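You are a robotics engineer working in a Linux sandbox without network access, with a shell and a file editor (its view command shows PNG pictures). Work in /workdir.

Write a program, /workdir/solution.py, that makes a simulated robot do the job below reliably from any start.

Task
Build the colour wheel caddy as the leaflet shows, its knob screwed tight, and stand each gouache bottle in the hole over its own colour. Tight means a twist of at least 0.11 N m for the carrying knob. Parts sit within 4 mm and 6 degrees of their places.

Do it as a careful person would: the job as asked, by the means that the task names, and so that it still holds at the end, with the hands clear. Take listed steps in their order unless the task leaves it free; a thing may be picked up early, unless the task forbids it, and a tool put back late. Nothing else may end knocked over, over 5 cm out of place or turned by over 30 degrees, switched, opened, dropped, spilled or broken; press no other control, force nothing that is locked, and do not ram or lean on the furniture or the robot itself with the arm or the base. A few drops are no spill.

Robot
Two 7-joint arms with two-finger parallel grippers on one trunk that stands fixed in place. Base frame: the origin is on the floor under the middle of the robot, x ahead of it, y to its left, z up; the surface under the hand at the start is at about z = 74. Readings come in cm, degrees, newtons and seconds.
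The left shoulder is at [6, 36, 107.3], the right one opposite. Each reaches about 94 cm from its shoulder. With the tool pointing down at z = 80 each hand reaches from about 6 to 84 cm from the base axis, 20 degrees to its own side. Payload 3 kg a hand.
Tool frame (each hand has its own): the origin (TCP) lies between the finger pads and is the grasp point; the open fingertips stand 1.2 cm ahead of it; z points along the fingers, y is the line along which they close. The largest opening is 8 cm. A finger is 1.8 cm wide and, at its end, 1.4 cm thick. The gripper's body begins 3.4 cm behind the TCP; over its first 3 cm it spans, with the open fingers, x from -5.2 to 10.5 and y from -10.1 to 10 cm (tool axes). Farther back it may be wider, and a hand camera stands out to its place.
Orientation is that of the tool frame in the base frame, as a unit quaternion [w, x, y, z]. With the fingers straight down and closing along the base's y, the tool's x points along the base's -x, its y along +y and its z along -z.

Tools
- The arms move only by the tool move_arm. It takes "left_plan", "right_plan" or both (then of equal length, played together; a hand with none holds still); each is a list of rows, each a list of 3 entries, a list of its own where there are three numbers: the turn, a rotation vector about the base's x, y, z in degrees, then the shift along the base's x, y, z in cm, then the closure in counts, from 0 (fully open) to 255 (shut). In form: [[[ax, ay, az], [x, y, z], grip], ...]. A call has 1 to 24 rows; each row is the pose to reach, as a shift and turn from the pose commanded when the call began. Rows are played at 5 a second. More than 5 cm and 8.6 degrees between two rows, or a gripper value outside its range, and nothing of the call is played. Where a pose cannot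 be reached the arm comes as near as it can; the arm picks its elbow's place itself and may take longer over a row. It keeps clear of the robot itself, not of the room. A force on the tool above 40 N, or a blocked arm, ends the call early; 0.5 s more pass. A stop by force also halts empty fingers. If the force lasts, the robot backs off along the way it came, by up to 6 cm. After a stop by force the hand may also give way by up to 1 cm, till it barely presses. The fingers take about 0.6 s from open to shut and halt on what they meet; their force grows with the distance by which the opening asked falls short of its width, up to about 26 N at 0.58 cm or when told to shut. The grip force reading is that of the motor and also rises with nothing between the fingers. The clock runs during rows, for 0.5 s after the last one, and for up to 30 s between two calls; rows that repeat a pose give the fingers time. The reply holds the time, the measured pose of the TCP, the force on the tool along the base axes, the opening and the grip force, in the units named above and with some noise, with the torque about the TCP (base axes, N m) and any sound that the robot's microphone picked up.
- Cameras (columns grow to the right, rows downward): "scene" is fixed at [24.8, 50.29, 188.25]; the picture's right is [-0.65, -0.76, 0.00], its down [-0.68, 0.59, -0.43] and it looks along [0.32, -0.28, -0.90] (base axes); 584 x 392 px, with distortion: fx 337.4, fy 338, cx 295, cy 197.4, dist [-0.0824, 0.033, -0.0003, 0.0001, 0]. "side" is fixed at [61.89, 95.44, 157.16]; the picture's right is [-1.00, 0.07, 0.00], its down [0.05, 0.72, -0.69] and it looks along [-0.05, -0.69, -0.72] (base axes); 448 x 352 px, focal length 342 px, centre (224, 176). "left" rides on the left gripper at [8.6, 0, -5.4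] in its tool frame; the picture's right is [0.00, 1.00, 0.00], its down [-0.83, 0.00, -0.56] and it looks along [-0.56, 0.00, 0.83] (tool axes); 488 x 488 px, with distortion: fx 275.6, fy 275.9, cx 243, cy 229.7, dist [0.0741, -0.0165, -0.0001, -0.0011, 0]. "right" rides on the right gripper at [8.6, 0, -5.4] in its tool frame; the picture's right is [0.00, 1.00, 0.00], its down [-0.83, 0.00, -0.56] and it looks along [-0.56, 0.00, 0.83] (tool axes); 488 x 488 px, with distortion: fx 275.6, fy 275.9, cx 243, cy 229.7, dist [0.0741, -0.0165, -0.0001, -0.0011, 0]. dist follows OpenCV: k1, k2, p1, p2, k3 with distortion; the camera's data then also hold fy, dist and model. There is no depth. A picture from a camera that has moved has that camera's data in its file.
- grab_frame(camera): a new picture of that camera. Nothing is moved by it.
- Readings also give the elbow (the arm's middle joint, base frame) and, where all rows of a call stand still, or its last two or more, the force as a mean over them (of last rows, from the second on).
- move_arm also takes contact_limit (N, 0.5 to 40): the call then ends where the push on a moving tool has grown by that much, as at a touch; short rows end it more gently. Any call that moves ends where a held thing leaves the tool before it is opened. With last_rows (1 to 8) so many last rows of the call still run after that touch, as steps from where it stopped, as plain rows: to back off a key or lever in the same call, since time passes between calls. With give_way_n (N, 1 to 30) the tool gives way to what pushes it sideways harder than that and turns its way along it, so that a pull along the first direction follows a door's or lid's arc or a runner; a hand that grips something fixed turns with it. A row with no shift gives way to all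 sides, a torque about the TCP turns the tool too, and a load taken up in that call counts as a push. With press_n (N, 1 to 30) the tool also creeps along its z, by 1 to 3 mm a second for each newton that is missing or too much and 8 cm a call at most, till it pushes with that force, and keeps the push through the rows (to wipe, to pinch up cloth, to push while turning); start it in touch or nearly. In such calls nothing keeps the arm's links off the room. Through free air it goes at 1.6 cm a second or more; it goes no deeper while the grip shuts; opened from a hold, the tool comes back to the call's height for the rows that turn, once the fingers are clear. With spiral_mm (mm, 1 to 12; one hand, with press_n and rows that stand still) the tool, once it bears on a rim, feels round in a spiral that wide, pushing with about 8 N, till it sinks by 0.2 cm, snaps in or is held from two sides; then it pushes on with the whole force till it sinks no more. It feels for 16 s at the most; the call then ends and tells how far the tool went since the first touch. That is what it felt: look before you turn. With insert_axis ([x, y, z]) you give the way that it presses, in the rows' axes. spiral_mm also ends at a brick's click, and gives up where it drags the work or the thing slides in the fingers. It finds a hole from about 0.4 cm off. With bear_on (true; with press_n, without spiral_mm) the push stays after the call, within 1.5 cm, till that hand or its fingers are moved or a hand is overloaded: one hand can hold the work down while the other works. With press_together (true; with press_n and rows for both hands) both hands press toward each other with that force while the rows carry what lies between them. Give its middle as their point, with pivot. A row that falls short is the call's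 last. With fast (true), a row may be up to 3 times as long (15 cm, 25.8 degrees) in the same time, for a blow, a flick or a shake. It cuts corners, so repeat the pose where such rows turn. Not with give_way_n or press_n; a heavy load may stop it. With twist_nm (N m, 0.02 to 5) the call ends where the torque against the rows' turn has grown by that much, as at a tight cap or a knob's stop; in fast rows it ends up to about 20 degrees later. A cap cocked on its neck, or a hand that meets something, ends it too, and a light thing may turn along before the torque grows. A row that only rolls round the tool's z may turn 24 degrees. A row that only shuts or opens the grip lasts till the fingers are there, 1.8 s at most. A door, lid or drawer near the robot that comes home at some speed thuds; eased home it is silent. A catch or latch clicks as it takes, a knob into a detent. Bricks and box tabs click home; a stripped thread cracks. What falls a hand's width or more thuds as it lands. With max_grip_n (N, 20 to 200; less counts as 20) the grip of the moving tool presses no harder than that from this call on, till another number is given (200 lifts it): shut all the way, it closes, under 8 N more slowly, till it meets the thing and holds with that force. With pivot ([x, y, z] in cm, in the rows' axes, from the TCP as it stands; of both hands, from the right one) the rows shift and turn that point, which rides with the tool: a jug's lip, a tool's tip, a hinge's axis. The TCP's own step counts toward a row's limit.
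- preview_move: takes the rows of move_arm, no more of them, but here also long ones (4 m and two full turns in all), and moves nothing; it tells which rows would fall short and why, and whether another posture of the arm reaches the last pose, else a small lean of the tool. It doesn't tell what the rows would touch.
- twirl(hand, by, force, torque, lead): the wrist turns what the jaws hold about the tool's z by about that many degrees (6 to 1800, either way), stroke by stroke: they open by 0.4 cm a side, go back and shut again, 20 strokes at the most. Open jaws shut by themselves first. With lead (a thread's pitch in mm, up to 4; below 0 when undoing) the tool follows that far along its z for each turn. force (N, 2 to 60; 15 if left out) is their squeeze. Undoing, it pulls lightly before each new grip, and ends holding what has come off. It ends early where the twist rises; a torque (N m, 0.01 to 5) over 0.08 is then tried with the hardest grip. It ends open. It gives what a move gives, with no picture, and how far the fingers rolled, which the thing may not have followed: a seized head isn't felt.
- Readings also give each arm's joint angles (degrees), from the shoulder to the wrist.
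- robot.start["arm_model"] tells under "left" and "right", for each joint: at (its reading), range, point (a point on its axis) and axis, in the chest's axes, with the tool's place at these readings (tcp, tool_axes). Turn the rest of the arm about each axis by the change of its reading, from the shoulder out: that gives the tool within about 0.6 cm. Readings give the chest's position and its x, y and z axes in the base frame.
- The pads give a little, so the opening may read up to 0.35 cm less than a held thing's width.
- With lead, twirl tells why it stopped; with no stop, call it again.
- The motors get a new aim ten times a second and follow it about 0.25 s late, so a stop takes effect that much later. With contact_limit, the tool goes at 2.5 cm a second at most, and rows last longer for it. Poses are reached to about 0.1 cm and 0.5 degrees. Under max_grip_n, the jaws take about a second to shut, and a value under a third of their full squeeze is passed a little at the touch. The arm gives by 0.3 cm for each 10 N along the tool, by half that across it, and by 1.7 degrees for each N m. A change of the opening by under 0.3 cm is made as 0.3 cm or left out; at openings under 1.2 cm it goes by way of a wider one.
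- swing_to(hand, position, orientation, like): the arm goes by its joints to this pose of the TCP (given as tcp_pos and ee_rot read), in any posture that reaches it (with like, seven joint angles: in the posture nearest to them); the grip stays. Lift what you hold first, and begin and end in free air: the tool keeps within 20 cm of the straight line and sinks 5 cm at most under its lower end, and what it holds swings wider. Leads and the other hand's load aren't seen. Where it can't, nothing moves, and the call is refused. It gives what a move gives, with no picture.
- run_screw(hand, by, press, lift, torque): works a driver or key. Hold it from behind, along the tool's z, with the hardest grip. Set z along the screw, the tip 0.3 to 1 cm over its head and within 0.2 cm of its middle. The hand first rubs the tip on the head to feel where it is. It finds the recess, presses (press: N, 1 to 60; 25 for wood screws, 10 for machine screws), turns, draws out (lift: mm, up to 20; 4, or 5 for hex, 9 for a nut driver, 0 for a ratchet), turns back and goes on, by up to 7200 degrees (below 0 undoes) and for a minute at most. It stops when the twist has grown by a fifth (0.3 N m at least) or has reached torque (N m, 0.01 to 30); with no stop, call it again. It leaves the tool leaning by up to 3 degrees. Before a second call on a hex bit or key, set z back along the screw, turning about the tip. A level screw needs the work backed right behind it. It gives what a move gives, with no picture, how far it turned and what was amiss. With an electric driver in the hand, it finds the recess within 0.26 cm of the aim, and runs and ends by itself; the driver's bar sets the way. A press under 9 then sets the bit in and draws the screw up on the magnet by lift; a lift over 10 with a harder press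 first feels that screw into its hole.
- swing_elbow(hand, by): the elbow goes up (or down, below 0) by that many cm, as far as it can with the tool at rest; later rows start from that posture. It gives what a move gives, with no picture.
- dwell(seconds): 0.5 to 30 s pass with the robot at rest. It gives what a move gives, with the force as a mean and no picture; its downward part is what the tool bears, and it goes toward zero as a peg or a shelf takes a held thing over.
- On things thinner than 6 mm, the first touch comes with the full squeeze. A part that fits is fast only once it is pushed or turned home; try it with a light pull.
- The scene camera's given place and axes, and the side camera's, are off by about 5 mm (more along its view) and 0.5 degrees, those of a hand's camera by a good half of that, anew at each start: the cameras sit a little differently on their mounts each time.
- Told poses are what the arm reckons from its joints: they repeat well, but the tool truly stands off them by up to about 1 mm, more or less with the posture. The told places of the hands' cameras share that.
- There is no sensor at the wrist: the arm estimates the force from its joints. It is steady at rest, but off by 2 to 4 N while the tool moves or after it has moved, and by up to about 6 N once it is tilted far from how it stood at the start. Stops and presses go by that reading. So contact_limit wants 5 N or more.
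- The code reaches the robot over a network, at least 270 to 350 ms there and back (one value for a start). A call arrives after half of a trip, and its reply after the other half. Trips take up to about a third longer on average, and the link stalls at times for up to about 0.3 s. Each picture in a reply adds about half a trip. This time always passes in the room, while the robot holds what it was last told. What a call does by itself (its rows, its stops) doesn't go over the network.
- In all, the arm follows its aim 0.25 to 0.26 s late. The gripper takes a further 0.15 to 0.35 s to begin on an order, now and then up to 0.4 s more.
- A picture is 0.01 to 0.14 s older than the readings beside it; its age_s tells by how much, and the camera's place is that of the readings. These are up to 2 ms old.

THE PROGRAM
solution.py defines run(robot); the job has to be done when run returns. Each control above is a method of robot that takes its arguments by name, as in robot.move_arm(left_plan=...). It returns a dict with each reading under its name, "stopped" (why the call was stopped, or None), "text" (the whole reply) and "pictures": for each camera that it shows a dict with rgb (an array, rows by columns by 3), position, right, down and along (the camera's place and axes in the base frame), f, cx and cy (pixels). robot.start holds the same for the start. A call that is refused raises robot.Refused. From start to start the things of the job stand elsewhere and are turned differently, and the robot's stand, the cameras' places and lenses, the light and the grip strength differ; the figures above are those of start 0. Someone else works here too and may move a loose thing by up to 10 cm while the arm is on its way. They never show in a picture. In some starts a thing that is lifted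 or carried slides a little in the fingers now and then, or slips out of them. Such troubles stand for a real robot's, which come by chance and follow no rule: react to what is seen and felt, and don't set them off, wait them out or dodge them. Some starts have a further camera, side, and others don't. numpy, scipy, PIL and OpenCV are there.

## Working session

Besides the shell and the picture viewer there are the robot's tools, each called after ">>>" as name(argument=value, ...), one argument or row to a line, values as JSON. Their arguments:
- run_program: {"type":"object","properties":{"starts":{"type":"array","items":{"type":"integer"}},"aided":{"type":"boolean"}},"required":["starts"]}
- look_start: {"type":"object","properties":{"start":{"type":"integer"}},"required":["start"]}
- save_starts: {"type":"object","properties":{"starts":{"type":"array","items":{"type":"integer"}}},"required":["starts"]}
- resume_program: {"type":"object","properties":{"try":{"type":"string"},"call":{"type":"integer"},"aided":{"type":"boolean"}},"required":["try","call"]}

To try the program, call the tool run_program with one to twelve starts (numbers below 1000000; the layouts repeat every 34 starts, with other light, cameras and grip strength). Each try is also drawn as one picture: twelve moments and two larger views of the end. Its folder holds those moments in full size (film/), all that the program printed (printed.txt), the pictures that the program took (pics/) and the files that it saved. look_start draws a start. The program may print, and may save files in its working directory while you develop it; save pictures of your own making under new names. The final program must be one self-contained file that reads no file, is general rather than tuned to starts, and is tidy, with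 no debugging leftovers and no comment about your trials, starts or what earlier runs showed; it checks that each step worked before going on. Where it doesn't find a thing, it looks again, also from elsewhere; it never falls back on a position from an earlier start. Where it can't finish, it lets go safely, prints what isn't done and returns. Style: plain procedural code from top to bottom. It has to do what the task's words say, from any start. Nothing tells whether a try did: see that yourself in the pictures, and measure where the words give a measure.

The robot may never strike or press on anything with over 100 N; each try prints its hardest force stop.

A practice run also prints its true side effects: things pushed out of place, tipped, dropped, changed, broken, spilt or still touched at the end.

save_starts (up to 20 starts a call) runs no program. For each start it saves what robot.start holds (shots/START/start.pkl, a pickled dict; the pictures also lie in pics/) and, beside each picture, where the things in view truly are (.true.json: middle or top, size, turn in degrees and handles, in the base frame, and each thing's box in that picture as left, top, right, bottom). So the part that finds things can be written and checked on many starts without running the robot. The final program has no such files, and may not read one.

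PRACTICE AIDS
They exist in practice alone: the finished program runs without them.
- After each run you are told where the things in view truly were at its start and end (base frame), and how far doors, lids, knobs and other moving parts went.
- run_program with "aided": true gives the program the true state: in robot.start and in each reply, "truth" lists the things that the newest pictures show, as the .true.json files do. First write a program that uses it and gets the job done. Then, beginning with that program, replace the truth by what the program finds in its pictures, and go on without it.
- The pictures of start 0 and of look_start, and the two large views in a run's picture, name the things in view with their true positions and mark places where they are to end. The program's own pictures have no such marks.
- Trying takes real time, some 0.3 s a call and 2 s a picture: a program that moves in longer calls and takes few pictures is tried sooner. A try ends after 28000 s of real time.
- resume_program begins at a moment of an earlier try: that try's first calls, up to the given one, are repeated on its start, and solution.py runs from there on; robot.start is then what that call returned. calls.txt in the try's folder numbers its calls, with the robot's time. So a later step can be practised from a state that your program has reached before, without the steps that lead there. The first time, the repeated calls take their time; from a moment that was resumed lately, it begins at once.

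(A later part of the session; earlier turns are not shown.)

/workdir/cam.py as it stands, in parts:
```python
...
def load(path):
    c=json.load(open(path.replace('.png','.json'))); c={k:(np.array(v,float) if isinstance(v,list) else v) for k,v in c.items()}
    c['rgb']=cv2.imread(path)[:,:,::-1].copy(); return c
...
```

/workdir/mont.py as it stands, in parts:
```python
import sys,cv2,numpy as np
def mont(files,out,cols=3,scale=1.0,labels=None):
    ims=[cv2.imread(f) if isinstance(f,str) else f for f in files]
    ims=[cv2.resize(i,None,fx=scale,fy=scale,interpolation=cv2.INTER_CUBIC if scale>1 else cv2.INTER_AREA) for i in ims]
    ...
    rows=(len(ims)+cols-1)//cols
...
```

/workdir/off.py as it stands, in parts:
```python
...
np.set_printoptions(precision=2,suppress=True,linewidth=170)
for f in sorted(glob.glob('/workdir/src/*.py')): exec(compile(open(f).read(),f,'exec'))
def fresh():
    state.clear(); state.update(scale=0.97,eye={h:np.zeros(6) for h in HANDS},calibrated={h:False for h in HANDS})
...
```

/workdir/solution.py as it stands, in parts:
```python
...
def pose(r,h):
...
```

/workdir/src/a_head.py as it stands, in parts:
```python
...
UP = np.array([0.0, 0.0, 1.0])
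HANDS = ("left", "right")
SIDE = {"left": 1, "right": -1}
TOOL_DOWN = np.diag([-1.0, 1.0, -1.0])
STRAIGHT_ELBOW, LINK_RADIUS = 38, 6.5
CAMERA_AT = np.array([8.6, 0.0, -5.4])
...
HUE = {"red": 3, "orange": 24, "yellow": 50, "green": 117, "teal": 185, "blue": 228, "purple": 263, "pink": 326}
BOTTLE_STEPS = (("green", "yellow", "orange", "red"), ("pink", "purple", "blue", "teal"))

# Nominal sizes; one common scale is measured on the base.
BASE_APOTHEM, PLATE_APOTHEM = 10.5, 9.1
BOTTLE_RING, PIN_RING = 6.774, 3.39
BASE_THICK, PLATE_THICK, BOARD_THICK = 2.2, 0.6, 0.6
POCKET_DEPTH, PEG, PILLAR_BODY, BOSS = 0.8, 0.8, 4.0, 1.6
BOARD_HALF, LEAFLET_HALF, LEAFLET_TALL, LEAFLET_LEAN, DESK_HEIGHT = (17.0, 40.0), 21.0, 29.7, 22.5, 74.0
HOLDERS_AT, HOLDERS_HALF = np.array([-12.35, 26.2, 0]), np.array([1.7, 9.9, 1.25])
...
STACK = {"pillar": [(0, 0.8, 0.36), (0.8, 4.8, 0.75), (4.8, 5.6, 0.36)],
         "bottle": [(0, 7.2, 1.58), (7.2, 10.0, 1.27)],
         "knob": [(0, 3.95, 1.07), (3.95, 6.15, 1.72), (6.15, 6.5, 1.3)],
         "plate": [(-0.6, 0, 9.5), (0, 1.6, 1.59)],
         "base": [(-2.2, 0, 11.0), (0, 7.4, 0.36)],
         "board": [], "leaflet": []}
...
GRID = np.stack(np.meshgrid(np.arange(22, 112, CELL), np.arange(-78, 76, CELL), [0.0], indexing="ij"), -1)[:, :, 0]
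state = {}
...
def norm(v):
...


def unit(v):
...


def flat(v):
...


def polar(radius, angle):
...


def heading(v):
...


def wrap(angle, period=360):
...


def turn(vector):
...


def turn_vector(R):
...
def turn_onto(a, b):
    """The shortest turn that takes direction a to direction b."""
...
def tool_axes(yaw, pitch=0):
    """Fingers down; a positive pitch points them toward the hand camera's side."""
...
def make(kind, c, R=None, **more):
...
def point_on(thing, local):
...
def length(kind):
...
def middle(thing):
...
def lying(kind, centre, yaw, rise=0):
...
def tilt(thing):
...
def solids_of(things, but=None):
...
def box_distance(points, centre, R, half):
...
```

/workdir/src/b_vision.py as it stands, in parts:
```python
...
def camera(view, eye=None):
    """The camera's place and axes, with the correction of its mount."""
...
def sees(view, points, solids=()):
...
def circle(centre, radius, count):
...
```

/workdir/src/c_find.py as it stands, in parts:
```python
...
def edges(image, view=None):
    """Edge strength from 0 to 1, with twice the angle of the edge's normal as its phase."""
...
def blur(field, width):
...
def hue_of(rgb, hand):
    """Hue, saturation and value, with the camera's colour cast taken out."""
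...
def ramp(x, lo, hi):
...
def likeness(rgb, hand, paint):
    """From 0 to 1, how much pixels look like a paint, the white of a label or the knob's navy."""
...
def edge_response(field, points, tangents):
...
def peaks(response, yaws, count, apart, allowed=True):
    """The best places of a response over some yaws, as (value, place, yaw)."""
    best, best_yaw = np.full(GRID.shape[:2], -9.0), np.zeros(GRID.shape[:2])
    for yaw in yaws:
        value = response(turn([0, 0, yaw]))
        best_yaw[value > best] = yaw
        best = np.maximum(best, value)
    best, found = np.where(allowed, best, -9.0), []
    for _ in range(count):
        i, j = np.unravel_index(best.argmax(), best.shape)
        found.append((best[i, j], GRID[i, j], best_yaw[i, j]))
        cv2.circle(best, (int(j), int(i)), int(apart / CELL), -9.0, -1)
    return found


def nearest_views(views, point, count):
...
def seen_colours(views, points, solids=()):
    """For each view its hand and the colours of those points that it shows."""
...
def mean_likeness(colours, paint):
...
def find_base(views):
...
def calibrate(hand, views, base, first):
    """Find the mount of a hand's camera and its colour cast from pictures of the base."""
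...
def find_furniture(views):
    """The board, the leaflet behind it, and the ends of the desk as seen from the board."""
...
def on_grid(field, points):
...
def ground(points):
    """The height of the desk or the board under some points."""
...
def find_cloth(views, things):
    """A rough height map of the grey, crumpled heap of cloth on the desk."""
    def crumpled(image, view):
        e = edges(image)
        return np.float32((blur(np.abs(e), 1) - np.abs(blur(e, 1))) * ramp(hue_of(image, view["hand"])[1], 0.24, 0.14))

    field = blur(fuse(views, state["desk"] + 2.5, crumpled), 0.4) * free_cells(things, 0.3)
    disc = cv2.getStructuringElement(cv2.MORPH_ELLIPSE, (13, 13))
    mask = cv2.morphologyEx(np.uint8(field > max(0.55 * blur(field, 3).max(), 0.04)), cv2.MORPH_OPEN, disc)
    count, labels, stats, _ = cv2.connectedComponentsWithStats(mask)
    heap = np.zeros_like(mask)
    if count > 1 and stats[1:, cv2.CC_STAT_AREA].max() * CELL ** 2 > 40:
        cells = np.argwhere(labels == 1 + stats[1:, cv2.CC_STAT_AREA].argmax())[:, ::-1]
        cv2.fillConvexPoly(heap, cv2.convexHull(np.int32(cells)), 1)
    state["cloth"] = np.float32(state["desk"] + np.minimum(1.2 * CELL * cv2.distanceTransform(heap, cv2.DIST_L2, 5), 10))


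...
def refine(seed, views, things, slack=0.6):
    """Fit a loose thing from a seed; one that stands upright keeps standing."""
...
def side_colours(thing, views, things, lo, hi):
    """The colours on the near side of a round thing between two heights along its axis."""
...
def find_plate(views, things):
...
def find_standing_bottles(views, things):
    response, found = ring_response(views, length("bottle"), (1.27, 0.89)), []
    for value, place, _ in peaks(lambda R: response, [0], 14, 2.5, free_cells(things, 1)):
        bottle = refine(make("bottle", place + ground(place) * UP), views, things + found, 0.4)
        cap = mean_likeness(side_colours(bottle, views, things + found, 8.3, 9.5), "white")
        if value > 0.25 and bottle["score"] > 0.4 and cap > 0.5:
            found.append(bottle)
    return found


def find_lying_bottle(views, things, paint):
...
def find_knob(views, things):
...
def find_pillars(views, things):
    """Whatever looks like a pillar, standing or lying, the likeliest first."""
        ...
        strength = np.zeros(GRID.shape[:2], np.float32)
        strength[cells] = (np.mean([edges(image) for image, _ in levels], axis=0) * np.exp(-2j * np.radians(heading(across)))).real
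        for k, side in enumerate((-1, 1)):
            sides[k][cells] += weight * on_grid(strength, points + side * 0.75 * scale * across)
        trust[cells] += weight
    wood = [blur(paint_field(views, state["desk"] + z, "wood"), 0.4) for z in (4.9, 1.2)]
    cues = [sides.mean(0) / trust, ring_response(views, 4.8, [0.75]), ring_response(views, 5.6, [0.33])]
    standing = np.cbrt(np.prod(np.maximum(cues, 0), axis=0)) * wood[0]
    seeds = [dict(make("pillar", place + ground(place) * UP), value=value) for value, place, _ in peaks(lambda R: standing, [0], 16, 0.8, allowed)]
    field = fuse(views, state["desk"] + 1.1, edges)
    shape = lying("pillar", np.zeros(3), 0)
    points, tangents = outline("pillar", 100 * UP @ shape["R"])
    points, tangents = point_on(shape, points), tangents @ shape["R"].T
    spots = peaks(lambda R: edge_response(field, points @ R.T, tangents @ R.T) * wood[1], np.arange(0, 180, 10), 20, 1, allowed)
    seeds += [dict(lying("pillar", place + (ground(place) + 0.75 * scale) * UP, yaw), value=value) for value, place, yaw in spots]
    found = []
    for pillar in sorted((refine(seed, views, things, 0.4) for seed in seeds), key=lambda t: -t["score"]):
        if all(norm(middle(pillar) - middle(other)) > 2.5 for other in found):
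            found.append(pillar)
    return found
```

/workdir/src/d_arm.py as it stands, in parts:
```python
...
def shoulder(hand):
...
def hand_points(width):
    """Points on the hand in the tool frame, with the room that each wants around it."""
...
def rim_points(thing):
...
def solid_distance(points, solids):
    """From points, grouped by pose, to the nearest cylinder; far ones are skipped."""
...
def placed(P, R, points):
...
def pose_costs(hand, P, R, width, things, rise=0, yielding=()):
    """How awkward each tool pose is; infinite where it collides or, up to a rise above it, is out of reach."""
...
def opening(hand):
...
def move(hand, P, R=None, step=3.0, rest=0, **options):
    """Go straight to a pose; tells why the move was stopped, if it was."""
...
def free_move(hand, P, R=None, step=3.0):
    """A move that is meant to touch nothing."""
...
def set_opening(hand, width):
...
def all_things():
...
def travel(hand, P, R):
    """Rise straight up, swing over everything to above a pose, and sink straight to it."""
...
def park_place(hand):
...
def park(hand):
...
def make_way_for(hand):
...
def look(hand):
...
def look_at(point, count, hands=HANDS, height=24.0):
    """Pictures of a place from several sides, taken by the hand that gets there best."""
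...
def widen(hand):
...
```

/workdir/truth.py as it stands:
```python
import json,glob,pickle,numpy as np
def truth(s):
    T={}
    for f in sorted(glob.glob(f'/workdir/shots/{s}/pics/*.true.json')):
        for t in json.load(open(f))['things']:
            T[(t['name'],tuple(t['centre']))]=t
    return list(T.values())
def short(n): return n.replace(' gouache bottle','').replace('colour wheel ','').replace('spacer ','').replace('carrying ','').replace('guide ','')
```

View /workdir/v/a.png

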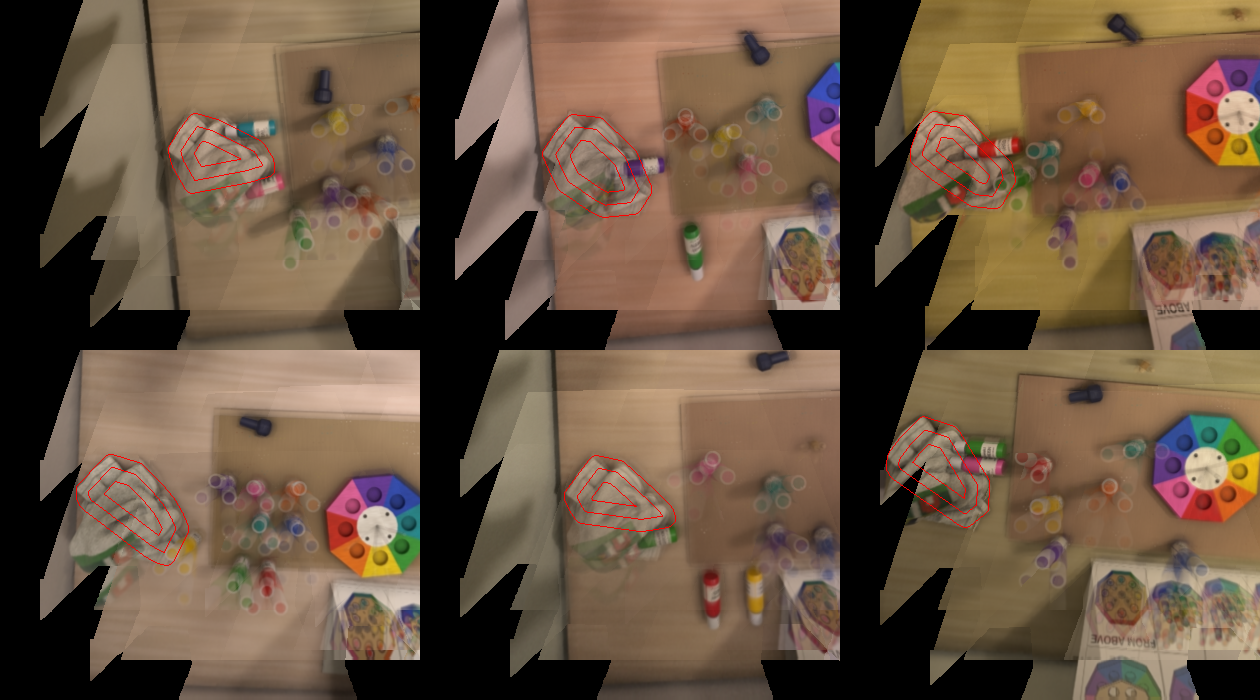

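```bash
cd /workdir; python3 - <<'E'
s=open('/workdir/src/c_find.py').read()
s=s.replace('''        e = edges(image)
        return np.float32((blur(np.abs(e), 1) - np.abs(blur(e, 1))) * ramp(hue_of(image, view["hand"])[1], 0.24, 0.14))
''','''        e, grey = edges(image), ramp(hue_of(image, view["hand"])[1], 0.24, 0.14)
        return np.float32((blur(np.abs(e), 1) - np.abs(blur(e, 1))) * np.maximum(grey, likeness(image, view["hand"], "green")))
''').replace("max(0.55 * blur","max(0.42 * blur")
s=s.replace('''    """A rough height map of the grey, crumpled heap of cloth on the desk."""''','''    """A rough height map of the crumpled grey shirt with its green print."""''')
s=s.replace('''    seeds = [dict(make("pillar", place + ground(place) * UP), value=value) for value, place, _ in peaks(lambda R: standing, [0], 16, 0.8, allowed)]''','''    seeds = [make("pillar", place + ground(place) * UP) for _, place, _ in peaks(lambda R: standing, [0], 18, 0.8, allowed)]''')
s=s.replace('''    spots = peaks(lambda R: edge_response(field, points @ R.T, tangents @ R.T) * wood[1], np.arange(0, 180, 10), 20, 1, allowed)
    seeds += [dict(lying("pillar", place + (ground(place) + 0.75 * scale) * UP, yaw), value=value) for value, place, yaw in spots]''','''    board = state["board"]
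    allowed &= box_distance((GRID + board["c"][2] * UP - board["c"]) @ board["R"], scale * HOLDERS_AT, np.eye(3), scale * HOLDERS_HALF) > 0.5
    spots = peaks(lambda R: edge_response(field, points @ R.T, tangents @ R.T) * wood[1], np.arange(0, 180, 10), 20, 1, allowed)
    seeds += [lying("pillar", place + (ground(place) + 0.75 * scale) * UP, yaw) for _, place, yaw in spots]''')
s=s.replace('''        if value > 0.25 and bottle["score"] > 0.4 and cap > 0.5:''','''        if value > 0.25 and bottle["score"] > 0.5 and cap > 0.5 and abs(bottle["c"][2] - ground(bottle["c"])) < 0.9:''')
s=s.replace('''    return found

''','''    return found

''')
s+='''
def bottle_hue(bottle, views, things):
    """The hue of a bottle's paint, from its painted bands and, where it stands, the dot on its cap."""
    colours = side_colours(bottle, views, things, 0.3, 0.9) + side_colours(bottle, views, things, 4.6, 6.8)
    if tilt(bottle) < 30:
        colours += seen_colours(nearest_views(views, middle(bottle), 6), point_on(bottle, circle([0, 0, 10], 0.4, 12)[0]), solids_of(things))
    hue, saturation, _ = np.concatenate([hue_of(rgb, hand) for hand, rgb in colours if len(rgb)] + [np.zeros((3, 1))], axis=1)
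    weight = ramp(saturation, 0.35, 0.55) + 1e-6
    centre = max(np.arange(0, 360, 4), key=lambda h: weight[np.abs(wrap(hue - h)) < 12].sum())
    off = wrap(hue - centre)
    return centre + np.average(off, weights=weight * (np.abs(off) < 16) + 1e-9)

'''
open('/workdir/src/c_find.py','w').write(s)
E
cat > src/e_stock.py <<'E'

# ---------------------------------------------------------------- what is where

def kind_of(slot):
    return "bottle" if slot in HUE else slot.split()[0]


def seat(slot):
    """The place of a part in the caddy."""
    if slot in HUE:
        local = polar(BOTTLE_RING, 45 * list(HUE).index(slot)) - POCKET_DEPTH * UP
    elif slot in PILLARS:
        local = polar(PIN_RING, 45 + 90 * PILLARS.index(slot)) - PEG * UP
    else:
        local = (PILLAR_BODY + PLATE_THICK + BOSS * (slot == "knob")) * UP
    return make(kind_of(slot), point_on(state["base"], local), state["base"]["R"], slot=slot)


def caddy():
    return [state["base"]] + [seat(slot) for slot in state["built"]] if state["base"] else []


def others(thing):
    return [t for t in all_things() if t is not thing and t.get("slot", 0) != thing.get("slot", 1)]


def loose(kind):
    return [t for t in state["loose"] if t["kind"] == kind]


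def lacking(kind):
    return sum(kind_of(slot) == kind for slot in SLOTS if slot not in state["built"]) - len(loose(kind))


def forget(thing):
    state["loose"] = [t for t in state["loose"] if t is not thing]


def is_there(thing, views):
    """Whether the views bear out a fitted thing."""
    if thing["kind"] == "bottle" and tilt(thing) > 30:
        foot = side_colours(thing, views, others(thing), 0.3, 0.9) + side_colours(thing, views, others(thing), 4.6, 6.8)
        return thing["score"] > 0.33 and mean_likeness(foot, thing["paint"]) > 0.2
    return thing["score"] > (0.36 if thing["kind"] == "pillar" else 0.42)


def in_sight(thing, views):
    ends = point_on(thing, [[0, 0, 0.3], [0, 0, length(thing["kind"]) / 2], [0, 0, length(thing["kind"])]])
    solids = solids_of(others(thing))
    return [v for v in views if sees(v, ends, solids).sum() > 1 and norm(camera(v)[0] - ends[1]) < 48]


def follow(thing, views, slack=0.6):
    """Bring a loose thing's pose up to date; false if it is no longer there."""
    rest = others(thing)
    again = refine(thing, views, rest, slack)
    if not is_there(again, views) and tilt(thing) > 30:
        across = unit(np.cross(thing["R"][:, 2], UP))
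        seeds = [dict(thing, c=thing["c"] + k * across) for k in (-2.4, -1.2, 1.2, 2.4)]
        again = max((refine(seed, views, rest, 0.9) for seed in seeds), key=lambda t: t["score"])
    note("follow", thing["kind"], thing.get("paint"), middle(again), "moved", middle(again) - middle(thing), "tilt %.1f score %.2f" % (tilt(again), again["score"]), truth_error(again))  #D
    if is_there(again, views):
        thing.update(again)
    return is_there(again, views)


def name_bottles():
    """Give each loose bottle one of the paints that are still to be placed."""
    bottles, paints = loose("bottle"), [p for p in HUE if p not in state["built"]]
    misfit = np.array([[wrap(b["hue"] - HUE[p]) ** 2 for p in paints] for b in bottles]).reshape(len(bottles), len(paints))
    named = {i: paints[k] for i, k in zip(*linear_sum_assignment(misfit)) if misfit[i, k] < 26 ** 2}
    for i, bottle in enumerate(bottles):
        bottle["paint"] = named.get(i)
        if i not in named:
            forget(bottle)


def add_bottles(bottles, views):
    for bottle in bottles:
        state["loose"].append(dict(bottle, hue=bottle_hue(bottle, views, all_things())))
    name_bottles()


def take_stock(views):
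    """Check the known loose things against the views, and search the views for those that lack."""
    if not views:
        return
    for thing in list(state["loose"]):
        if len(in_sight(thing, views)) > 1 and not follow(thing, views):
            forget(thing)
    if lacking("plate"):
        state["loose"] += find_plate(views, all_things())
    if lacking("bottle"):
        add_bottles(find_standing_bottles(views, all_things()), views)
    for paint in HUE:
        known = [b["paint"] for b in loose("bottle")] + state["built"]
        alike = ("red", "orange") if paint in ("red", "orange") else (paint,)
        if any(p not in known for p in alike):
            add_bottles(find_lying_bottle(views, all_things(), paint), views)
    if lacking("knob"):
        state["loose"] += find_knob(views, all_things())
    if lacking("pillar"):
        found = [p for p in find_pillars(views, all_things()) if all(norm(middle(p) - place) > 1 for place in state["no pillar"])]
        note("pillar scores", [(middle(p)[:2].round(), round(tilt(p)), round(p["score"], 2)) for p in found[:7]])  #D
        state["loose"] += [p for p in found[:lacking("pillar")] if is_there(p, views)]
    for thing in state["loose"]:  #D
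        note("stock", thing["kind"], thing.get("paint"), "%.0f" % thing.get("hue", 0), middle(thing), "tilt %.0f score %.2f" % (tilt(thing), thing["score"]), truth_error(thing))  #D


def sweep(hand, places, yaw, pitch):
    """Pictures from those of some places over the desk that the hand can get to."""
    R = tool_axes(yaw, pitch)
    P = np.array([[x, y, state["desk"] + 29] for x, y in places], float)
    views, fine = [], np.isfinite(pose_costs(hand, P, np.tile(R, (len(P), 1, 1)), 8, all_things()))
    make_way_for(hand)
    widen(hand)
    for place in P[fine]:
        travel(hand, place, R)
        views.append(look(hand))
    return views


def survey(turned=0):
    """Pictures of the whole desk, taken along the board; each round looks from other places."""
    board, views = state["board"], []
    shift = (0, 7, -6)[turned % 3]
    for hand in HANDS:
        columns = [c for c in np.arange(-52, 53, 17) + shift if (point_on(board, [0, c, 0])[1] > 2) == (hand == "left")]
        rows = [(v + shift / 2, u) for k, u in enumerate(columns) for v in (-27, -9, 8)[::1 - 2 * (k % 2)]]
        places = [(board["c"] + board["R"] @ [v, u, 0])[:2] for v, u in rows]
        if places:
            views += sweep(hand, places, (0, -25, 25)[turned % 3] * SIDE[hand], 5)
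    return views


def set_up():
    """Find the base and the furniture, calibrate both hand cameras and take stock of the parts."""
    views = sweep("left", [(46, 42), (66, 42), (66, 18), (48, 10)], 0, 10)
    views += sweep("right", [(48, -10), (66, -6), (66, -30), (46, -30)], 0, 10)
    base = find_base(views)
    if not base:
        views += sweep("right", [(58, -18), (56, 4)], 25, 0) + sweep("left", [(56, 30), (58, 6)], -25, 0)
        base = find_base(views)
    if not base:
        raise RuntimeError("the base was not found")
    for hand in HANDS:
        state["base"] = base
        own = [v for v in views if v["hand"] == hand] + look_at(base["c"], 5, [hand], 26)
        base = calibrate(hand, own, base, hand == HANDS[0])
        note("calibrated", hand, base["c"], "score %.2f" % base["score"], state["eye"][hand], state["scale"], truth_error(base))  #D
        if base["score"] < 0.7:
            raise RuntimeError("the base could not be measured")
    state["base"], state["desk"] = base, base["c"][2] - BASE_THICK * state["scale"] - BOARD_THICK
    find_furniture(views)
    views += survey()
    find_furniture(views)
    take_stock(views)
    find_cloth(views, all_things())
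    dump("survey", views)  #D
    for turned in (1, 2):
        if any(lacking(kind) for kind in ("plate", "pillar", "knob", "bottle")):
            views += survey(turned)
            take_stock(views)


def search(kind, near):
    """Look for a thing that has gone missing: round its last place, then all over the desk."""
    if near is not None:
        take_stock(look_at(flat(near) + state["desk"] * UP, 4, height=31))
    for turned in range(3):
        if lacking(kind):
            take_stock(survey(turned))


def measure_base(views, extra=()):
    """Bring the base's pose up to date; false if it is not where it was."""
    solids = solids_of(all_things()[1:] + list(extra))
    base = fit(state["base"], views, [0.5, 0.5, 0.15], [0, 0, 3], (8, 5, 3, 2, 2), solids)
    note("base", base["c"] - state["base"]["c"], "%.2f" % wrap(heading(base["R"][:, 0]) - heading(state["base"]["R"][:, 0])), "score %.2f" % base["score"], base["seen"], truth_error(base))  #D
    if base["score"] > 0.6:
        state["base"] = base
    return base["score"] > 0.6


def is_seated(slot, views):
    """Whether the views show a part at its place in the caddy."""
    part = seat(slot)
    found = fit(part, views, [0.15, 0.15, 0.6], [2, 2, 2 * (slot == "plate")], (7, 5, 3, 2, 2), solids_of(others(part)))
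    off = middle(found) - middle(part)
    note("seated?", slot, off, "tilt %.1f score %.2f" % (tilt(found), found["score"]), found["seen"], truth_error(found))  #D
    return found["score"] > 0.42 and norm(off) < 0.35 and tilt(found) < 5

E
cat > src/f_handle.py <<'E'

# ---------------------------------------------------------------- choosing a grip

def is_upright(thing):
    return tilt(thing) < 8


def grip_width(kind, height):
    radius = [r for a, b, r in STACK[kind] if a <= height][-1]
    return 2 * radius * state["scale"]


def grips(thing):
    """Ways to hold a thing, as (height on its axis, lean of the tool, how far the TCP stays back, slack)."""
    kind = thing["kind"]
    if kind == "plate":
        return [(1.25 + abs(lean) / 70, lean, 0, 1.6) for lean in (0, 8, -8, 15, -15)]
    if kind == "base":
        return [(6.5, lean, 0, 2.4) for lean in (0, 12, -12, 24, -24)]
    if is_upright(thing):
        heights = {"pillar": (4.2, 4.5), "bottle": (9.0, 9.55), "knob": (5.2,)}[kind]
        return [(h, lean, 0, slack) for h in heights for lean in (0, 10, -10, 20, -20, 30, -30, 42, -42) for slack in (1.8, 0.9)]
    heights, backs = {"pillar": ((2.8, 4.1), (0.68,)), "bottle": ((1.3, 2.6, 5.9, 8.8), (0.1, 0.5)), "knob": ((2.4, 5.1), (0.15, 0.45))}[kind]
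    return [(h, side * lean, back, slack) for h in heights for back in backs for side in (1, -1) for slack in (2.0, 0.9)
            for lean in (40, 52, 68, 75, 90, 105, 120, 132, 160)]


def tool_poses(thing, holds):
    """The tool's places and axes for pairs of a grip and a spin about the thing's axis."""
    height, lean, back, _ = np.array([grip for grip, _ in holds], float).T
    spin, none = np.array([spin for _, spin in holds], float), np.zeros(len(holds))
    R = turn(np.c_[none, none, spin]) @ turn(np.c_[none, lean, none]) @ TOOL_DOWN
    P = state["scale"] * height[:, None] * UP - back[:, None] * unit(flat(R[:, :, 2]))
    return thing["c"] + P @ thing["R"].T, thing["R"] @ R


def hold_costs(hand, thing, holds, things, rise=0, yielding=()):
    P, R = tool_poses(thing, holds)
    widths = np.array([grip_width(thing["kind"], grip[0]) + grip[3] for grip, _ in holds])
    cost = np.full(len(holds), np.inf)
    sensible = (R[:, 2, 2] < -0.2) & (np.abs(R[:, 2, 1]) < 0.55)
    for width in np.unique(widths[sensible]):
        k = sensible & (widths == width)
        cost[k] = pose_costs(hand, P[k], R[k], width, things, rise, yielding)
    return cost + 6 * np.abs(R[:, 2, 1])


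def levelled(thing):
    """The same lying thing with its own y level."""
    axis = thing["R"][:, 2]
    if thing["kind"] in ("plate", "base") or abs(axis[2]) > 0.99:
        return thing
    return dict(thing, R=turn([0, 0, heading(axis)]) @ turn([0, tilt(thing), 0]))


def end_for_end(thing):
    return dict(thing, c=point_on(thing, [0, 0, length(thing["kind"])]), R=thing["R"] @ turn([0, 180, 0]))


def grip_cost(kind, grip):
    height, lean, back, slack = grip
    off_middle = abs(height - 0.55 * length(kind)) * abs(np.sin(np.radians(lean)))
    return 0.25 * off_middle + 0.03 * min(abs(lean), abs(abs(lean) - 90) / 3) + 0.5 * back + 0.8 * (slack < 1) + 0.5 * (height > length(kind) - 0.5)


def choose_grip(thing, goals, ignored=()):
    """The best hand and hold that can both take a thing and bring it to one of the goals, or None."""
    rest = [t for t in others(thing) if not any(t is i for i in ignored)]
    rolling = [t for t in rest if t["kind"] in ("bottle", "knob") and tilt(t) > 60]
    firm = [t for t in rest if not any(t is r for r in rolling)]
    period = 90 if thing["kind"] == "plate" else 15
    spins, best = np.arange(0, 360, 15), None
    senses = [thing, end_for_end(thing)] if thing["kind"] == "pillar" and not is_upright(thing) else [thing]
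    for hand, sense in [(h, levelled(s)) for h in HANDS for s in senses]:
        if norm(flat(thing["c"] - shoulder(hand))) > 100:
            continue
        holds = [(grip, spin) for grip in grips(thing) for spin in spins]
        taking = hold_costs(hand, sense, holds, firm, 8, rolling) + [grip_cost(thing["kind"], grip) for grip, _ in holds]
        options = {}
        for k in np.argsort(taking)[:np.isfinite(taking).sum()]:
            options.setdefault((holds[k][0][:3], holds[k][1] % period), k)
        for goal in goals if options else []:
            leaving = [((*grip, RELEASE_SLACK), spin + more) for grip, spin in options for more in range(0, 360, period)]
            placing = hold_costs(hand, goal, leaving, rest, 14 if "slot" in goal else 8).reshape(len(options), -1).min(1)
            total = taking[list(options.values())] + placing + 0.4 * (norm(pose(hand)[0] - park_place(hand)) < 2)
            if np.isfinite(total.min()) and (best is None or total.min() < best["cost"]):
                best = dict(cost=total.min(), hand=hand, hold=holds[list(options.values())[total.argmin()]], sense=sense, goal=goal)
    return best


def free_spots(thing):
    """Level places in front of the board where either hand can set a thing down and take it again."""
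    points = np.array([[x, y, 0.0] for x in range(38, 57, 2) for y in range(-26, 27, 2)])
    floor = ground(points[:, None] + np.r_[polar(6, np.arange(12) * 30.0), [[0, 0, 0]]])
    points[:, 2] = floor[:, 0]
    room = solid_distance((points + UP)[None], solids_of(others(thing)))[0]
    merit = np.where(np.ptp(floor, axis=1) == 0, np.minimum(room, 9) - 0.08 * norm(points[:, :2] - [46, 0]), -9)
    merit[norm(flat(points - middle(thing))) < 3] -= 3
    spots = []
    for k in np.argsort(-merit):
        if len(spots) < 3 and room[k] > 5.5 and merit[k] > 0 and all(norm(points[k] - s) > 9 for s in spots):
            spots.append(points[k])
    return spots


def laid_at(kind, spot, yaw):
    radius = {"pillar": 0.75, "bottle": 1.58, "knob": 1.58}[kind]
    return lying(kind, spot + radius * state["scale"] * UP, yaw, 9 * (kind == "knob"))


def plan_for(thing, slot, ignored=()):
    """The next move for a thing: into its place if it can go there, else to stand or lie in the open."""
    plans = [choose_grip(thing, [seat(slot)], ignored)] if slot and (is_upright(thing) or slot == "plate") else []
    if plans and plans[0] and plans[0]["cost"] < 6:
        return plans[0]
    spots = free_spots(thing)
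    if thing["kind"] != "plate":
        stand = choose_grip(thing, [make(thing["kind"], spot) for spot in spots], ignored)
        plans.append(stand and dict(stand, cost=stand["cost"] + 4 + 4 * thing.get("moves", 0) * is_upright(thing)))
        if not is_upright(thing) and not (stand and stand["cost"] < 5):
            lay = choose_grip(thing, [laid_at(thing["kind"], spot, 0) for spot in spots[:1]] + [laid_at(thing["kind"], spot, 180) for spot in spots[:1]], ignored)
            plans.append(lay and dict(lay, cost=lay["cost"] + 7 + 4 * thing.get("moves", 0)))
    return min((p for p in plans if p), key=lambda p: p["cost"], default=None)


# ---------------------------------------------------------------- taking and carrying

def in_tool(thing, P, R):
    return dict(thing, c=(thing["c"] - P) @ R, R=R.T @ thing["R"])


def in_room(thing, P, R):
    return dict(thing, c=P + R @ thing["c"], R=R @ thing["R"])


def check_surroundings(thing, views):
    """Follow the loose things next to one that is about to be taken."""
    for other in list(state["loose"]):
        if other is not thing and norm(middle(other) - middle(thing)) < 16 and len(in_sight(other, views)) == len(views):
            old = middle(other)
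            if follow(other, views) and norm(middle(other) - old) > 1:
                raise RuntimeError(f"a {other['kind']} has moved")


def take(thing, plan):
    hand, hold = plan["hand"], plan["hold"]
    thing.update(c=plan["sense"]["c"], R=plan["sense"]["R"])
    width = grip_width(thing["kind"], hold[0][0])

    def aim():
        P, R = tool_poses(thing, [hold])
        return P[0], R[0]

    def sight(slack):
        views.append(look(hand))
        if not follow(thing, views, slack) or norm(aim()[0] - planned) > 1.2:
            raise RuntimeError(f"the {thing['kind']} is not where it was")

    (planned, R), views = aim(), []
    over = max(rim_points(thing)[:, 2].max() + 2.2 - planned[2], 2.5)
    make_way_for(hand)
    widen(hand)
    travel(hand, planned + (over + 6) * UP, R)
    sight(0.8)
    check_surroundings(thing, views)
    state["grip"][hand] = int(255 * (1 - (width + hold[0][3]) / 8))
    free_move(hand, aim()[0] + over * UP, aim()[1], 1.6)
    sight(0.4)
    stopped = move(hand, *aim(), step=1, contact_limit=9)
    short = pose(hand)[0][2] - aim()[0][2]
    if short > 0.45:
        move(hand, pose(hand)[0] + over * UP)
        raise RuntimeError(f"the fingers met something by the {thing['kind']} ({stopped})")
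    views.append(look(hand))
    again = refine(thing, views, others(thing), 0.25)
    note("at grip", middle(again) - middle(thing), "%.2f" % again["score"], truth_error(again), "tcp err", pose(hand)[0] - aim()[0])  #D
    thing.update(again if again["score"] > 0.35 else {})
    state["grip"][hand] = 255
    move(hand, pose(hand)[0], rest=4)
    if not -0.45 < opening(hand) - width < 0.35:
        set_opening(hand, width + hold[0][3])
        move(hand, pose(hand)[0] + over * UP)
        raise RuntimeError(f"the grip on the {thing['kind']} missed")
    held = in_tool(thing, views[-1]["P"], views[-1]["R"])
    square = turn_onto(held["R"][:, 2], held["R"][:, 2] * [1, 0, 1])
    gripped = point_on(held, hold[0][0] * UP)
    state["held"] = dict(held, c=gripped * [1, 0, 1] + square @ (held["c"] - gripped), R=square @ held["R"], width=opening(hand), hand=hand)
    forget(thing)


def lift(hand):
    """Raise what was taken; a lying bottle is first drawn out from under the cloth."""
    P, R = pose(hand)
    thing = in_room(state["held"], P, R)
    under = on_grid(state["cloth"], point_on(thing, np.arange(3, 11)[:, None] * UP)).max() > state["desk"] + 1.5
    if thing["kind"] == "bottle" and not is_upright(thing) and under:
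        points = np.r_[hand_points(opening(hand))[0], rim_points(state["held"])]
        ways = [P + 1.2 * UP + np.linspace(0, 1, 9)[:, None] * (rise * UP - far * unit(flat(thing["R"][:, 2])))
                for far, rise in ((8, 1), (8, 4), (6, 1), (6, 4), (4, 1), (4, 4), (2, 3))]
        for way in ways:
            if solid_distance(placed(way, np.tile(R, (9, 1, 1)), points), solids_of([t for t in all_things() if tilt(t) < 60])).min() > 0.6:
                free_move(hand, way[0], R, 0.6)
                free_move(hand, way[-1], R, 1)
                break
    free_move(hand, pose(hand)[0] + 2 * UP, R, 1)
    free_move(hand, pose(hand)[0] + 4 * UP, R, 2)


def check_hold(hand, view):
    """See how the held thing sits in the fingers; raises if it is gone."""
    held = state["held"]
    if opening(hand) < 0.6 * held["width"]:
        raise RuntimeError(f"the {held['kind']} has slipped out of the fingers")
    own = [dict(view, P=np.zeros(3), R=np.eye(3))]
    found = fit(held, own, [0.25, 0.15, 0.25], [1, 3, 1], (8, 5, 3, 2, 2))
    note("hold", held["kind"], "shift", middle(found) - middle(held), "turn", turn_vector(found["R"] @ held["R"].T), "score %.2f" % found["score"], "w %.2f" % (opening(hand) - held["width"]), "est", truth_error(in_room(held, view["P"], view["R"])), "fit", truth_error(in_room(found, view["P"], view["R"])))  #D
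    dump("hold", (own[0], held, view["P"], view["R"]))  #D
    state["held"] = dict(held, c=held["c"] + (middle(found) - middle(held)) * [0, 0.5, 0])


def tool_for(goal, R):
    """The tool pose nearest to the axes R that brings the held thing to a goal."""
    held = state["held"]
    R = turn_onto(R @ held["R"][:, 2], goal["R"][:, 2]) @ R
    if held["kind"] == "plate":
        R = turn([0, 0, wrap(heading(goal["R"][:, 0]) - heading(R @ held["R"][:, 0]), 90)]) @ R
    return goal["c"] - R @ held["c"], R


def choose_release(hand, goal):
    """The best tool pose for leaving the held thing at a goal."""
    held = state["held"]
    R = np.array([goal["R"] @ turn([0, 0, spin]) @ held["R"].T for spin in range(0, 360, 90 if held["kind"] == "plate" else 5)])
    P = goal["c"] - R @ held["c"]
    cost = pose_costs(hand, P, R, held["width"] + 0.1 + RELEASE_SLACK, all_things(), 14 if "slot" in goal else 8) + 6 * np.abs(R[:, 2, 1])
    if not np.isfinite(cost.min()):
        raise RuntimeError(f"no way to set the {held['kind']} down as it is held")
    note("release cost %.2f" % cost.min())  #D
    return P[cost.argmin()], R[cost.argmin()]


def let_go(hand, rise):
    held, state["held"] = state["held"], None
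    set_opening(hand, held["width"] + 0.1 + RELEASE_SLACK)
    free_move(hand, pose(hand)[0] + 2.5 * UP, None, 0.9)
    free_move(hand, pose(hand)[0] + (rise - 2.5) * UP)
    return held


def set_down(hand, goal):
    """Stand or lay the held thing on the desk."""
    P, R = choose_release(hand, goal)
    travel(hand, P + 5 * UP, R)
    check_hold(hand, look(hand))
    P, R = tool_for(goal, R)
    free_move(hand, P + 2 * UP, R, 1.5)
    free_move(hand, P + 0.6 * UP, R, 0.7)
    move(hand, P - 0.8 * UP, R, 0.12, contact_limit=5)
    note("touch down", pose(hand)[0] - P)  #D
    move(hand, pose(hand)[0] + 0.06 * UP)
    thing = in_room(state["held"], *pose(hand))
    thing = dict(thing, R=goal["R"] if is_upright(goal) else thing["R"], moves=thing.get("moves", 0) + 1)
    state["loose"].append(thing)
    let_go(hand, 7)
    if not follow(thing, [look(hand)], 0.8):
        forget(thing)
        search(thing["kind"], thing["c"])


# ---------------------------------------------------------------- fitting the parts

def aim_for(slot, hand, views):
    """The place for the held part, measured anew from the views."""
    carried = [in_room(state["held"], views[-1]["P"], views[-1]["R"])]
    if not measure_base(views[-1:], carried):
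        raise RuntimeError("the caddy is not where it was")
    goal = seat(slot)
    if "plate" in state["built"]:
        plate = seat("plate")
        found = fit(plate, views[-1:], [0.2, 0.2, 0.05], [0, 0, 2], (5, 3, 2, 2), solids_of(others(plate) + carried))
        note("plate", found["c"] - plate["c"], "%.2f" % wrap(heading(found["R"][:, 0]) - heading(plate["R"][:, 0])), "score %.2f" % found["score"])  #D
        if found["score"] > 0.5 and slot in HUE:
            goal["c"] = goal["c"] + 0.6 * flat(found["c"] + (goal["c"] - plate["c"]) @ plate["R"] @ found["R"].T - goal["c"])
    return goal


def feel_in(hand, P, R, depth):
    """Lower the held part to a tool pose; where it meets a rim, try a little to the sides."""
    along = unit(np.cross(R[:, 1], UP))
    offsets = [(0, 0), (1, 0), (-1, 0), (0, 1), (0, -1), (2, 0), (-2, 0), (1.3, 1.3), (-1.3, -1.3), (1.3, -1.3), (-1.3, 1.3), (3, 0), (-3, 0)]
    for a, b in offsets:
        target = P + 0.1 * (a * along + b * np.cross(UP, along))
        if a or b:
            move(hand, flat(target) + (pose(hand)[0][2] + 0.5) * UP, R, 0.3)
            move(hand, flat(target) + (pose(hand)[0][2] - 0.25) * UP, R, 0.3)
        stopped = move(hand, target - 0.35 * UP, R, max(0.15, (pose(hand)[0][2] - P[2] + 0.4) / 20), contact_limit=6)
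        short = pose(hand)[0][2] - P[2]
        note("feel", a, b, "err", pose(hand)[0] - target, stopped, state["reading"][hand + "_wrist_force"])  #D
        if short < depth:
            return True
    return False


def put_in(hand, slot):
    """Bring the held part over its place in the caddy and lower it home."""
    rim, depth = {"pillar": (PEG, 0.35), "plate": (length("base") - PILLAR_BODY, 0.35), "knob": (1.2, 1.5),
                  "bottle": (POCKET_DEPTH + PILLAR_BODY + PLATE_THICK, 0.35)}[kind_of(slot)]
    rim *= state["scale"]
    P, R = choose_release(hand, seat(slot))
    travel(hand, P + (rim + 4) * UP, R)
    views = [look(hand)]
    check_hold(hand, views[-1])
    P, R = tool_for(aim_for(slot, hand, views), R)
    free_move(hand, P + (rim + 2.4) * UP, R, 1)
    free_move(hand, P + (rim + 1.2) * UP, R, 0.7)
    views.append(look(hand))
    check_hold(hand, views[-1])
    P, R = tool_for(aim_for(slot, hand, views), R)
    for height in (0.75, 0.4):
        free_move(hand, P + (rim + height) * UP, R, 0.4)
    note("over", slot, "err", pose(hand)[0] - P - (rim + 0.4) * UP, turn_vector(pose(hand)[1] @ R.T))  #D
    if not feel_in(hand, P, R, depth):
        move(hand, pose(hand)[0] + (rim + 2) * UP)
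        raise RuntimeError(f"the {kind_of(slot)} does not go in")
    if slot == "knob":
        screw_down(hand)
    move(hand, pose(hand)[0] + 0.08 * UP)
    state["built"].append(slot)
    let_go(hand, 6)
    views = [look(hand)]
    free_move(hand, pose(hand)[0] + 6 * UP)
    views.append(look(hand))
    measure_base(views)
    if not is_seated(slot, views):
        pass


def screw_down(hand):
    raise SystemExit("knob on rod")


def fill(slot):
    """Get the right loose part into a slot, by as many moves as that takes."""
    kind = kind_of(slot)
    for _ in range(8):
        if slot in state["built"]:
            return
        parts = [t for t in loose(kind) if t.get("paint", slot) == slot]
        if not parts:
            search(kind, None)
            continue
        thing = min(parts, key=lambda t: (not is_upright(t), -t.get("moves", 0), -t["score"]))
        plan = plan_for(thing, slot)
        note("PLAN", slot, middle(thing), "tilt %.0f" % tilt(thing), plan and (plan["hand"], plan["hold"], "cost %.1f" % plan["cost"], "slot" in plan["goal"], plan["goal"]["c"], tilt(plan["goal"]).round()), loud=1)  #D
        if not plan:
            raise RuntimeError("no plan")
        take(thing, plan)
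        lift(plan["hand"])
        check_hold(plan["hand"], look(plan["hand"]))  #D
        if "slot" in plan["goal"]:
            put_in(plan["hand"], slot)
        else:
            set_down(plan["hand"], plan["goal"])

E
cat > src/g_run.py <<'E'

def run(robot):
    state.update(robot=robot, reading=robot.start, held=None, base=None, loose=[], built=[], desk=DESK_HEIGHT, scale=0.97,
                 eye={h: np.zeros(6) for h in HANDS}, calibrated={h: False for h in HANDS}, grip={h: 0 for h in HANDS},
                 white={h: np.array([215.0, 195, 170]) for h in HANDS}, cloth=np.zeros(GRID.shape[:2], np.float32))
    state["no pillar"] = []
    if not resume(robot):  #D
        state.update(arms=robot.start["arm_model"], chest=np.array(robot.start["chest position"]))
        set_up()
    for slot in SLOTS:
        checkpoint(slot)  #D
        fill(slot)
    for hand in HANDS:
        park(hand)
E
python3 - <<'E'
s=open('/workdir/src/a_head.py').read()
s=s.replace('''
# Nominal sizes''','''PILLARS = ("pillar 1", "pillar 2", "pillar 3", "pillar 4")
SLOTS = (*PILLARS, "plate", "knob", *BOTTLE_STEPS[0], *BOTTLE_STEPS[1])

# Nominal sizes''',1).replace("STRAIGHT_ELBOW, LINK_RADIUS = 38, 6.5","STRAIGHT_ELBOW, LINK_RADIUS, RELEASE_SLACK = 38, 6.5, 0.9")
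open('/workdir/src/a_head.py','w').write(s)
E
cat > dbg.py <<'E'

# ---- development aids
import pickle, time, os
np.set_printoptions(precision=2, suppress=True, linewidth=200)
DBG = dict(n=0, log=None, truth=[], dumps=0, t0=time.time())
RESUME = None


def note(*a, brief=0, count=0, loud=0):
    if DBG["log"] is None:
        DBG["log"] = open("log.txt", "w", buffering=1)
    r = state.get("reading", {})
    if brief or count:
        DBG["n"] += 1
    if brief:
        h = a[1].get("hand") or DBG.get("hand", "left")
        a = (*a, *[x for h in HANDS if norm(np.array(r[h + "_tcp_pos"]) - park_place(h)) > 2 for x in (h[0], r[h + "_tcp_pos"], "F", r.get(h + "_mean force", r[h + "_wrist_force"]), "w", r[h + "_gripper_width"])], "STOP " + str(r["stopped"]) if r["stopped"] else "",
             {k: v for k, v in r.items() if not k.startswith(("left_", "right_", "chest", "left joints", "right joints")) and k not in ("t", "text", "truth", "pictures", "stopped")} or "")
    line = "%4d t%6.1f r%4.0f " % (DBG["n"], r.get("t", 0), time.time() - DBG["t0"]) + " ".join(str(x) for x in a).replace("np.float64", "").replace("np.int64", "").replace("array", "")
    DBG["log"].write(line + "\n")
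    if loud > 1:
        print(line)


def truth_error(t):
    c = [x for x in DBG["truth"] if t["kind"] in x["name"]]
    if not c:
        return ""
    m = middle(t) + state["scale"] * {"plate": 0.5, "base": 2.6}.get(t["kind"], 0) * t["R"][:, 2]
    x = min(c, key=lambda x: norm(m - x["centre"]))
    return "TRUE[%s e%s tilt %.1f/%s]" % (x["name"].split()[0], m - x["centre"], tilt(t), x["tilt"])


def small(v):
    if isinstance(v, dict) and "image" in v:
        return dict({k: x for k, x in v.items() if k not in ("mask", "masked")}, image=np.round(v["image"]).astype(np.uint8))
    return type(v)(small(x) for x in v) if isinstance(v, (list, tuple)) else v


def dump(tag, data):
    DBG["dumps"] += 1
    pickle.dump((small(data), {k: v for k, v in state.items() if k not in ("robot", "cloth")}, DBG["truth"]), open("d_%s_%04d.pkl" % (tag, DBG["n"]), "wb"))


def checkpoint(tag):
    note("CHECKPOINT", tag)
    pickle.dump(({k: (np.float16(v) if k == "cloth" else v) for k, v in state.items() if k != "robot"}, DBG["n"]), open("c_%04d.pkl" % DBG["n"], "wb"))


def resume(robot):
    grab = robot.grab_frame
    DBG["truth"] = robot.start.get("truth", [])

    def spy(**k):
        r = grab(**k)
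        new = r.get("truth", [])
        DBG["truth"] = new + [x for x in DBG["truth"] if not any(x["name"] == y["name"] and ("pillar" not in x["name"] or norm(np.array(x["centre"]) - y["centre"]) < 3) for y in new)]
        return r
    robot.grab_frame = spy
    if RESUME:
        st, DBG["n"] = pickle.load(open(RESUME, "rb"))
        state.update(st, cloth=np.float32(st["cloth"]))
    return RESUME
E
cat > build.py <<'E'
import glob,sys
src=''.join(open(f).read() for f in sorted(glob.glob('/workdir/src/*.py')))
if 'final' in sys.argv:
    src='\n'.join(l for l in src.split('\n') if not l.endswith('#D'))
else:
    d=open('/workdir/dbg.py').read()
    if len(sys.argv)>1: d=d.replace('RESUME = None','RESUME = %r'%sys.argv[1])
    src+=d
compile(src,'solution.py','exec'); open('/workdir/solution.py','w').write(src); print(len(src.split('\n')),'lines')
E
python3 - <<'E'
s=open('/workdir/off.py').read()
s=s.replace("def fresh():","exec(open('/workdir/dbg.py').read())\ndef note(*a,**k):\n    if LOUD[0]: print(*a)\nLOUD=[0]\ndef dump(*a): pass\ndef fresh():")
open('/workdir/off.py','w').write(s)
E
cat > t10.py <<'E'
from off import *
def setup(s):
    st,th=pickle.load(open(f'v/th{s}.pkl','rb')); S0=pickle.load(open(f'shots/{s}/start.pkl','rb')); V,T=old(s); state.update(st)
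    state.update(reading=S0,arms=S0['arm_model'],chest=np.array(S0['chest position']),held=None,base=th[0],loose=th[1:],built=[])
    vs=[v for k,v in V.items() if k[0] in 'LR']; find_cloth(vs,th)
    for b in loose('bottle'): b['hue']=bottle_hue(b,vs,others(b))
    name_bottles()
for s in map(int,sys.argv[1:]):
    setup(s); print('==',s)
    for slot in SLOTS:
        th=[t for t in loose(kind_of(slot)) if t.get('paint',slot)==slot][0]
        for i in range(4):
            t0=time.time(); p=plan_for(th,slot)
            print(slot,middle(th).round(),'t%.0f'%tilt(th),p and (p['hand'],p['hold'][0],int(p['hold'][1]),'%.1f'%p['cost'],'SLOT' if 'slot' in p['goal'] else (p['goal']['c'][:2],int(tilt(p['goal'])))),'%.1fs'%(time.time()-t0))
            if not p or 'slot' in p['goal']: break
            th.update(c=p['goal']['c'],R=p['goal']['R'],moves=th.get('moves',0)+1)
        forget(th); state['built'].append(slot)
E
python3 t10.py 0 19
```

```text
== 0
pillar 1 [41. 44. 77.] t0 ('left', (4.5, 30, 0, 1.8), 15, '1.8', 'SLOT') 1.2s
pillar 2 [33. 34. 77.] t0 ('left', (4.2, 42, 0, 1.8), 0, '1.4', 'SLOT') 1.0s
pillar 3 [36. 55. 77.] t0 ('left', (4.2, 42, 0, 1.8), 30, '0.9', 'SLOT') 1.1s
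pillar 4 [49. 47. 75.] t90 None 0.7s
plate [66. 54. 75.] t0 ('left', (1.25, 0, 0, 1.6), 270, '1.0', 'SLOT') 0.2s
knob [ 59. -13.  76.] t81 ('left', (2.4, -90, 0.45, 2.0), 0, '11.0', (array([45.2, -0. ]), 81)) 1.3s
knob [42.  0. 76.] t81 ('left', (5.1, 68, 0.45, 2.0), 180, '6.1', (array([42.,  6.]), 0)) 2.4s
knob [42.  6. 77.] t0 ('left', (5.2, 0, 0, 1.8), 270, '0.0', 'SLOT') 0.9s
green [ 86. -19.  80.] t0 ('right', (9.0, -20, 0, 1.8), 45, '1.4', 'SLOT') 1.3s
yellow [ 65. -11.  80.] t0 ('left', (9.0, -10, 0, 1.8), 285, '1.3', 'SLOT') 1.7s
orange [62.  6. 80.] t0 ('left', (9.0, 0, 0, 1.8), 315, '1.5', 'SLOT') 1.8s
red [81. -6. 80.] t0 ('left', (9.0, 30, 0, 1.8), 150, '2.0', 'SLOT') 1.7s
pink [ 80. -26.  76.] t86 ('right', (1.3, 90, 0.5, 2.0), 180, '10.9', (array([37.01,  0.  ]), 89)) 3.6s
pink [42.  0. 76.] t90 ('left', (5.9, 75, 0.5, 2.0), 180, '5.5', (array([42.,  6.]), 0)) 4.9s
pink [42.  6. 79.] t0 ('left', (9.0, 20, 0, 1.8), 315, '1.4', 'SLOT') 1.9s
purple [ 79. -12.  80.] t0 ('left', (9.0, 42, 0, 1.8), 150, '1.8', 'SLOT') 1.6s
blue [71. -1. 80.] t0 ('left', (9.0, 10, 0, 1.8), 285, '1.3', 'SLOT') 2.0s
teal [ 68. -28.  75.] t91 ('right', (1.3, 90, 0.5, 2.0), 180, '8.9', (array([37.01,  0.  ]), 89)) 2.9s
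teal [42.  0. 76.] t90 ('left', (5.9, 75, 0.5, 2.0), 180, '5.5', (array([42.,  6.]), 0)) 5.0s
teal [42.  6. 79.] t0 ('left', (9.0, 42, 0, 1.8), 315, '2.0', 'SLOT') 2.0s
== 19
pillar 1 [44. 45. 76.] t0 ('left', (4.2, 42, 0, 1.8), 75, '1.7', 'SLOT') 1.2s
pillar 2 [49. 43. 77.] t0 ('left', (4.5, 30, 0, 1.8), 15, '1.1', 'SLOT') 1.2s
pillar 3 [61.  1. 76.] t0 ('left', (4.5, -30, 0, 1.8), 315, '1.4', 'SLOT') 1.5s
pillar 4 [51. 34. 76.] t0 ('left', (4.2, -30, 0, 1.8), 210, '1.7', 'SLOT') 1.4s
plate [68. 51. 74.] t0 ('left', (1.25, 0, 0, 1.6), 270, '0.9', 'SLOT') 0.2s
knob [44. -8. 75.] t79 ('right', (5.1, 68, 0.15, 2.0), 180, '5.8', (array([ 42., -10.]), 0)) 2.7s
knob [ 42. -10.  76.] t0 ('left', (5.2, 0, 0, 1.8), 270, '0.0', 'SLOT') 0.9s
green [ 80. -32.  75.] t82 ('right', (5.9, 75, 0.5, 0.9), 180, '9.1', (array([ 44., -10.]), 0)) 4.0s
green [ 44. -10.  78.] t0 ('left', (9.0, 20, 0, 1.8), 300, '1.3', 'SLOT') 1.7s
yellow [ 92. -11.  75.] t90 None 2.1s
orange [81. 15. 79.] t0 ('left', (9.0, -10, 0, 1.8), 315, '1.6', 'SLOT') 1.6s
red [ 92. -20.  75.] t90 ('right', (2.6, 120, 0.5, 2.0), 180, '9.8', (array([48.99, -0.  ]), 89)) 1.9s
red [44.  0. 75.] t90 ('right', (5.9, 75, 0.5, 2.0), 180, '5.9', (array([ 44., -14.]), 0)) 5.0s
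red [ 44. -14.  78.] t0 ('left', (9.0, -10, 0, 1.8), 300, '1.4', 'SLOT') 1.7s
pink [ 65. -21.  79.] t0 ('left', (9.0, -20, 0, 1.8), 315, '1.7', 'SLOT') 1.6s
purple [78. -7. 79.] t0 ('left', (9.0, -20, 0, 1.8), 315, '1.8', 'SLOT') 1.9s
blue [79.  3. 79.] t0 ('left', (9.0, -20, 0, 1.8), 330, '1.5', 'SLOT') 1.9s
teal [69. -7. 79.] t0 ('left', (9.0, -20, 0, 1.8), 315, '2.2', 'SLOT') 1.9s
```

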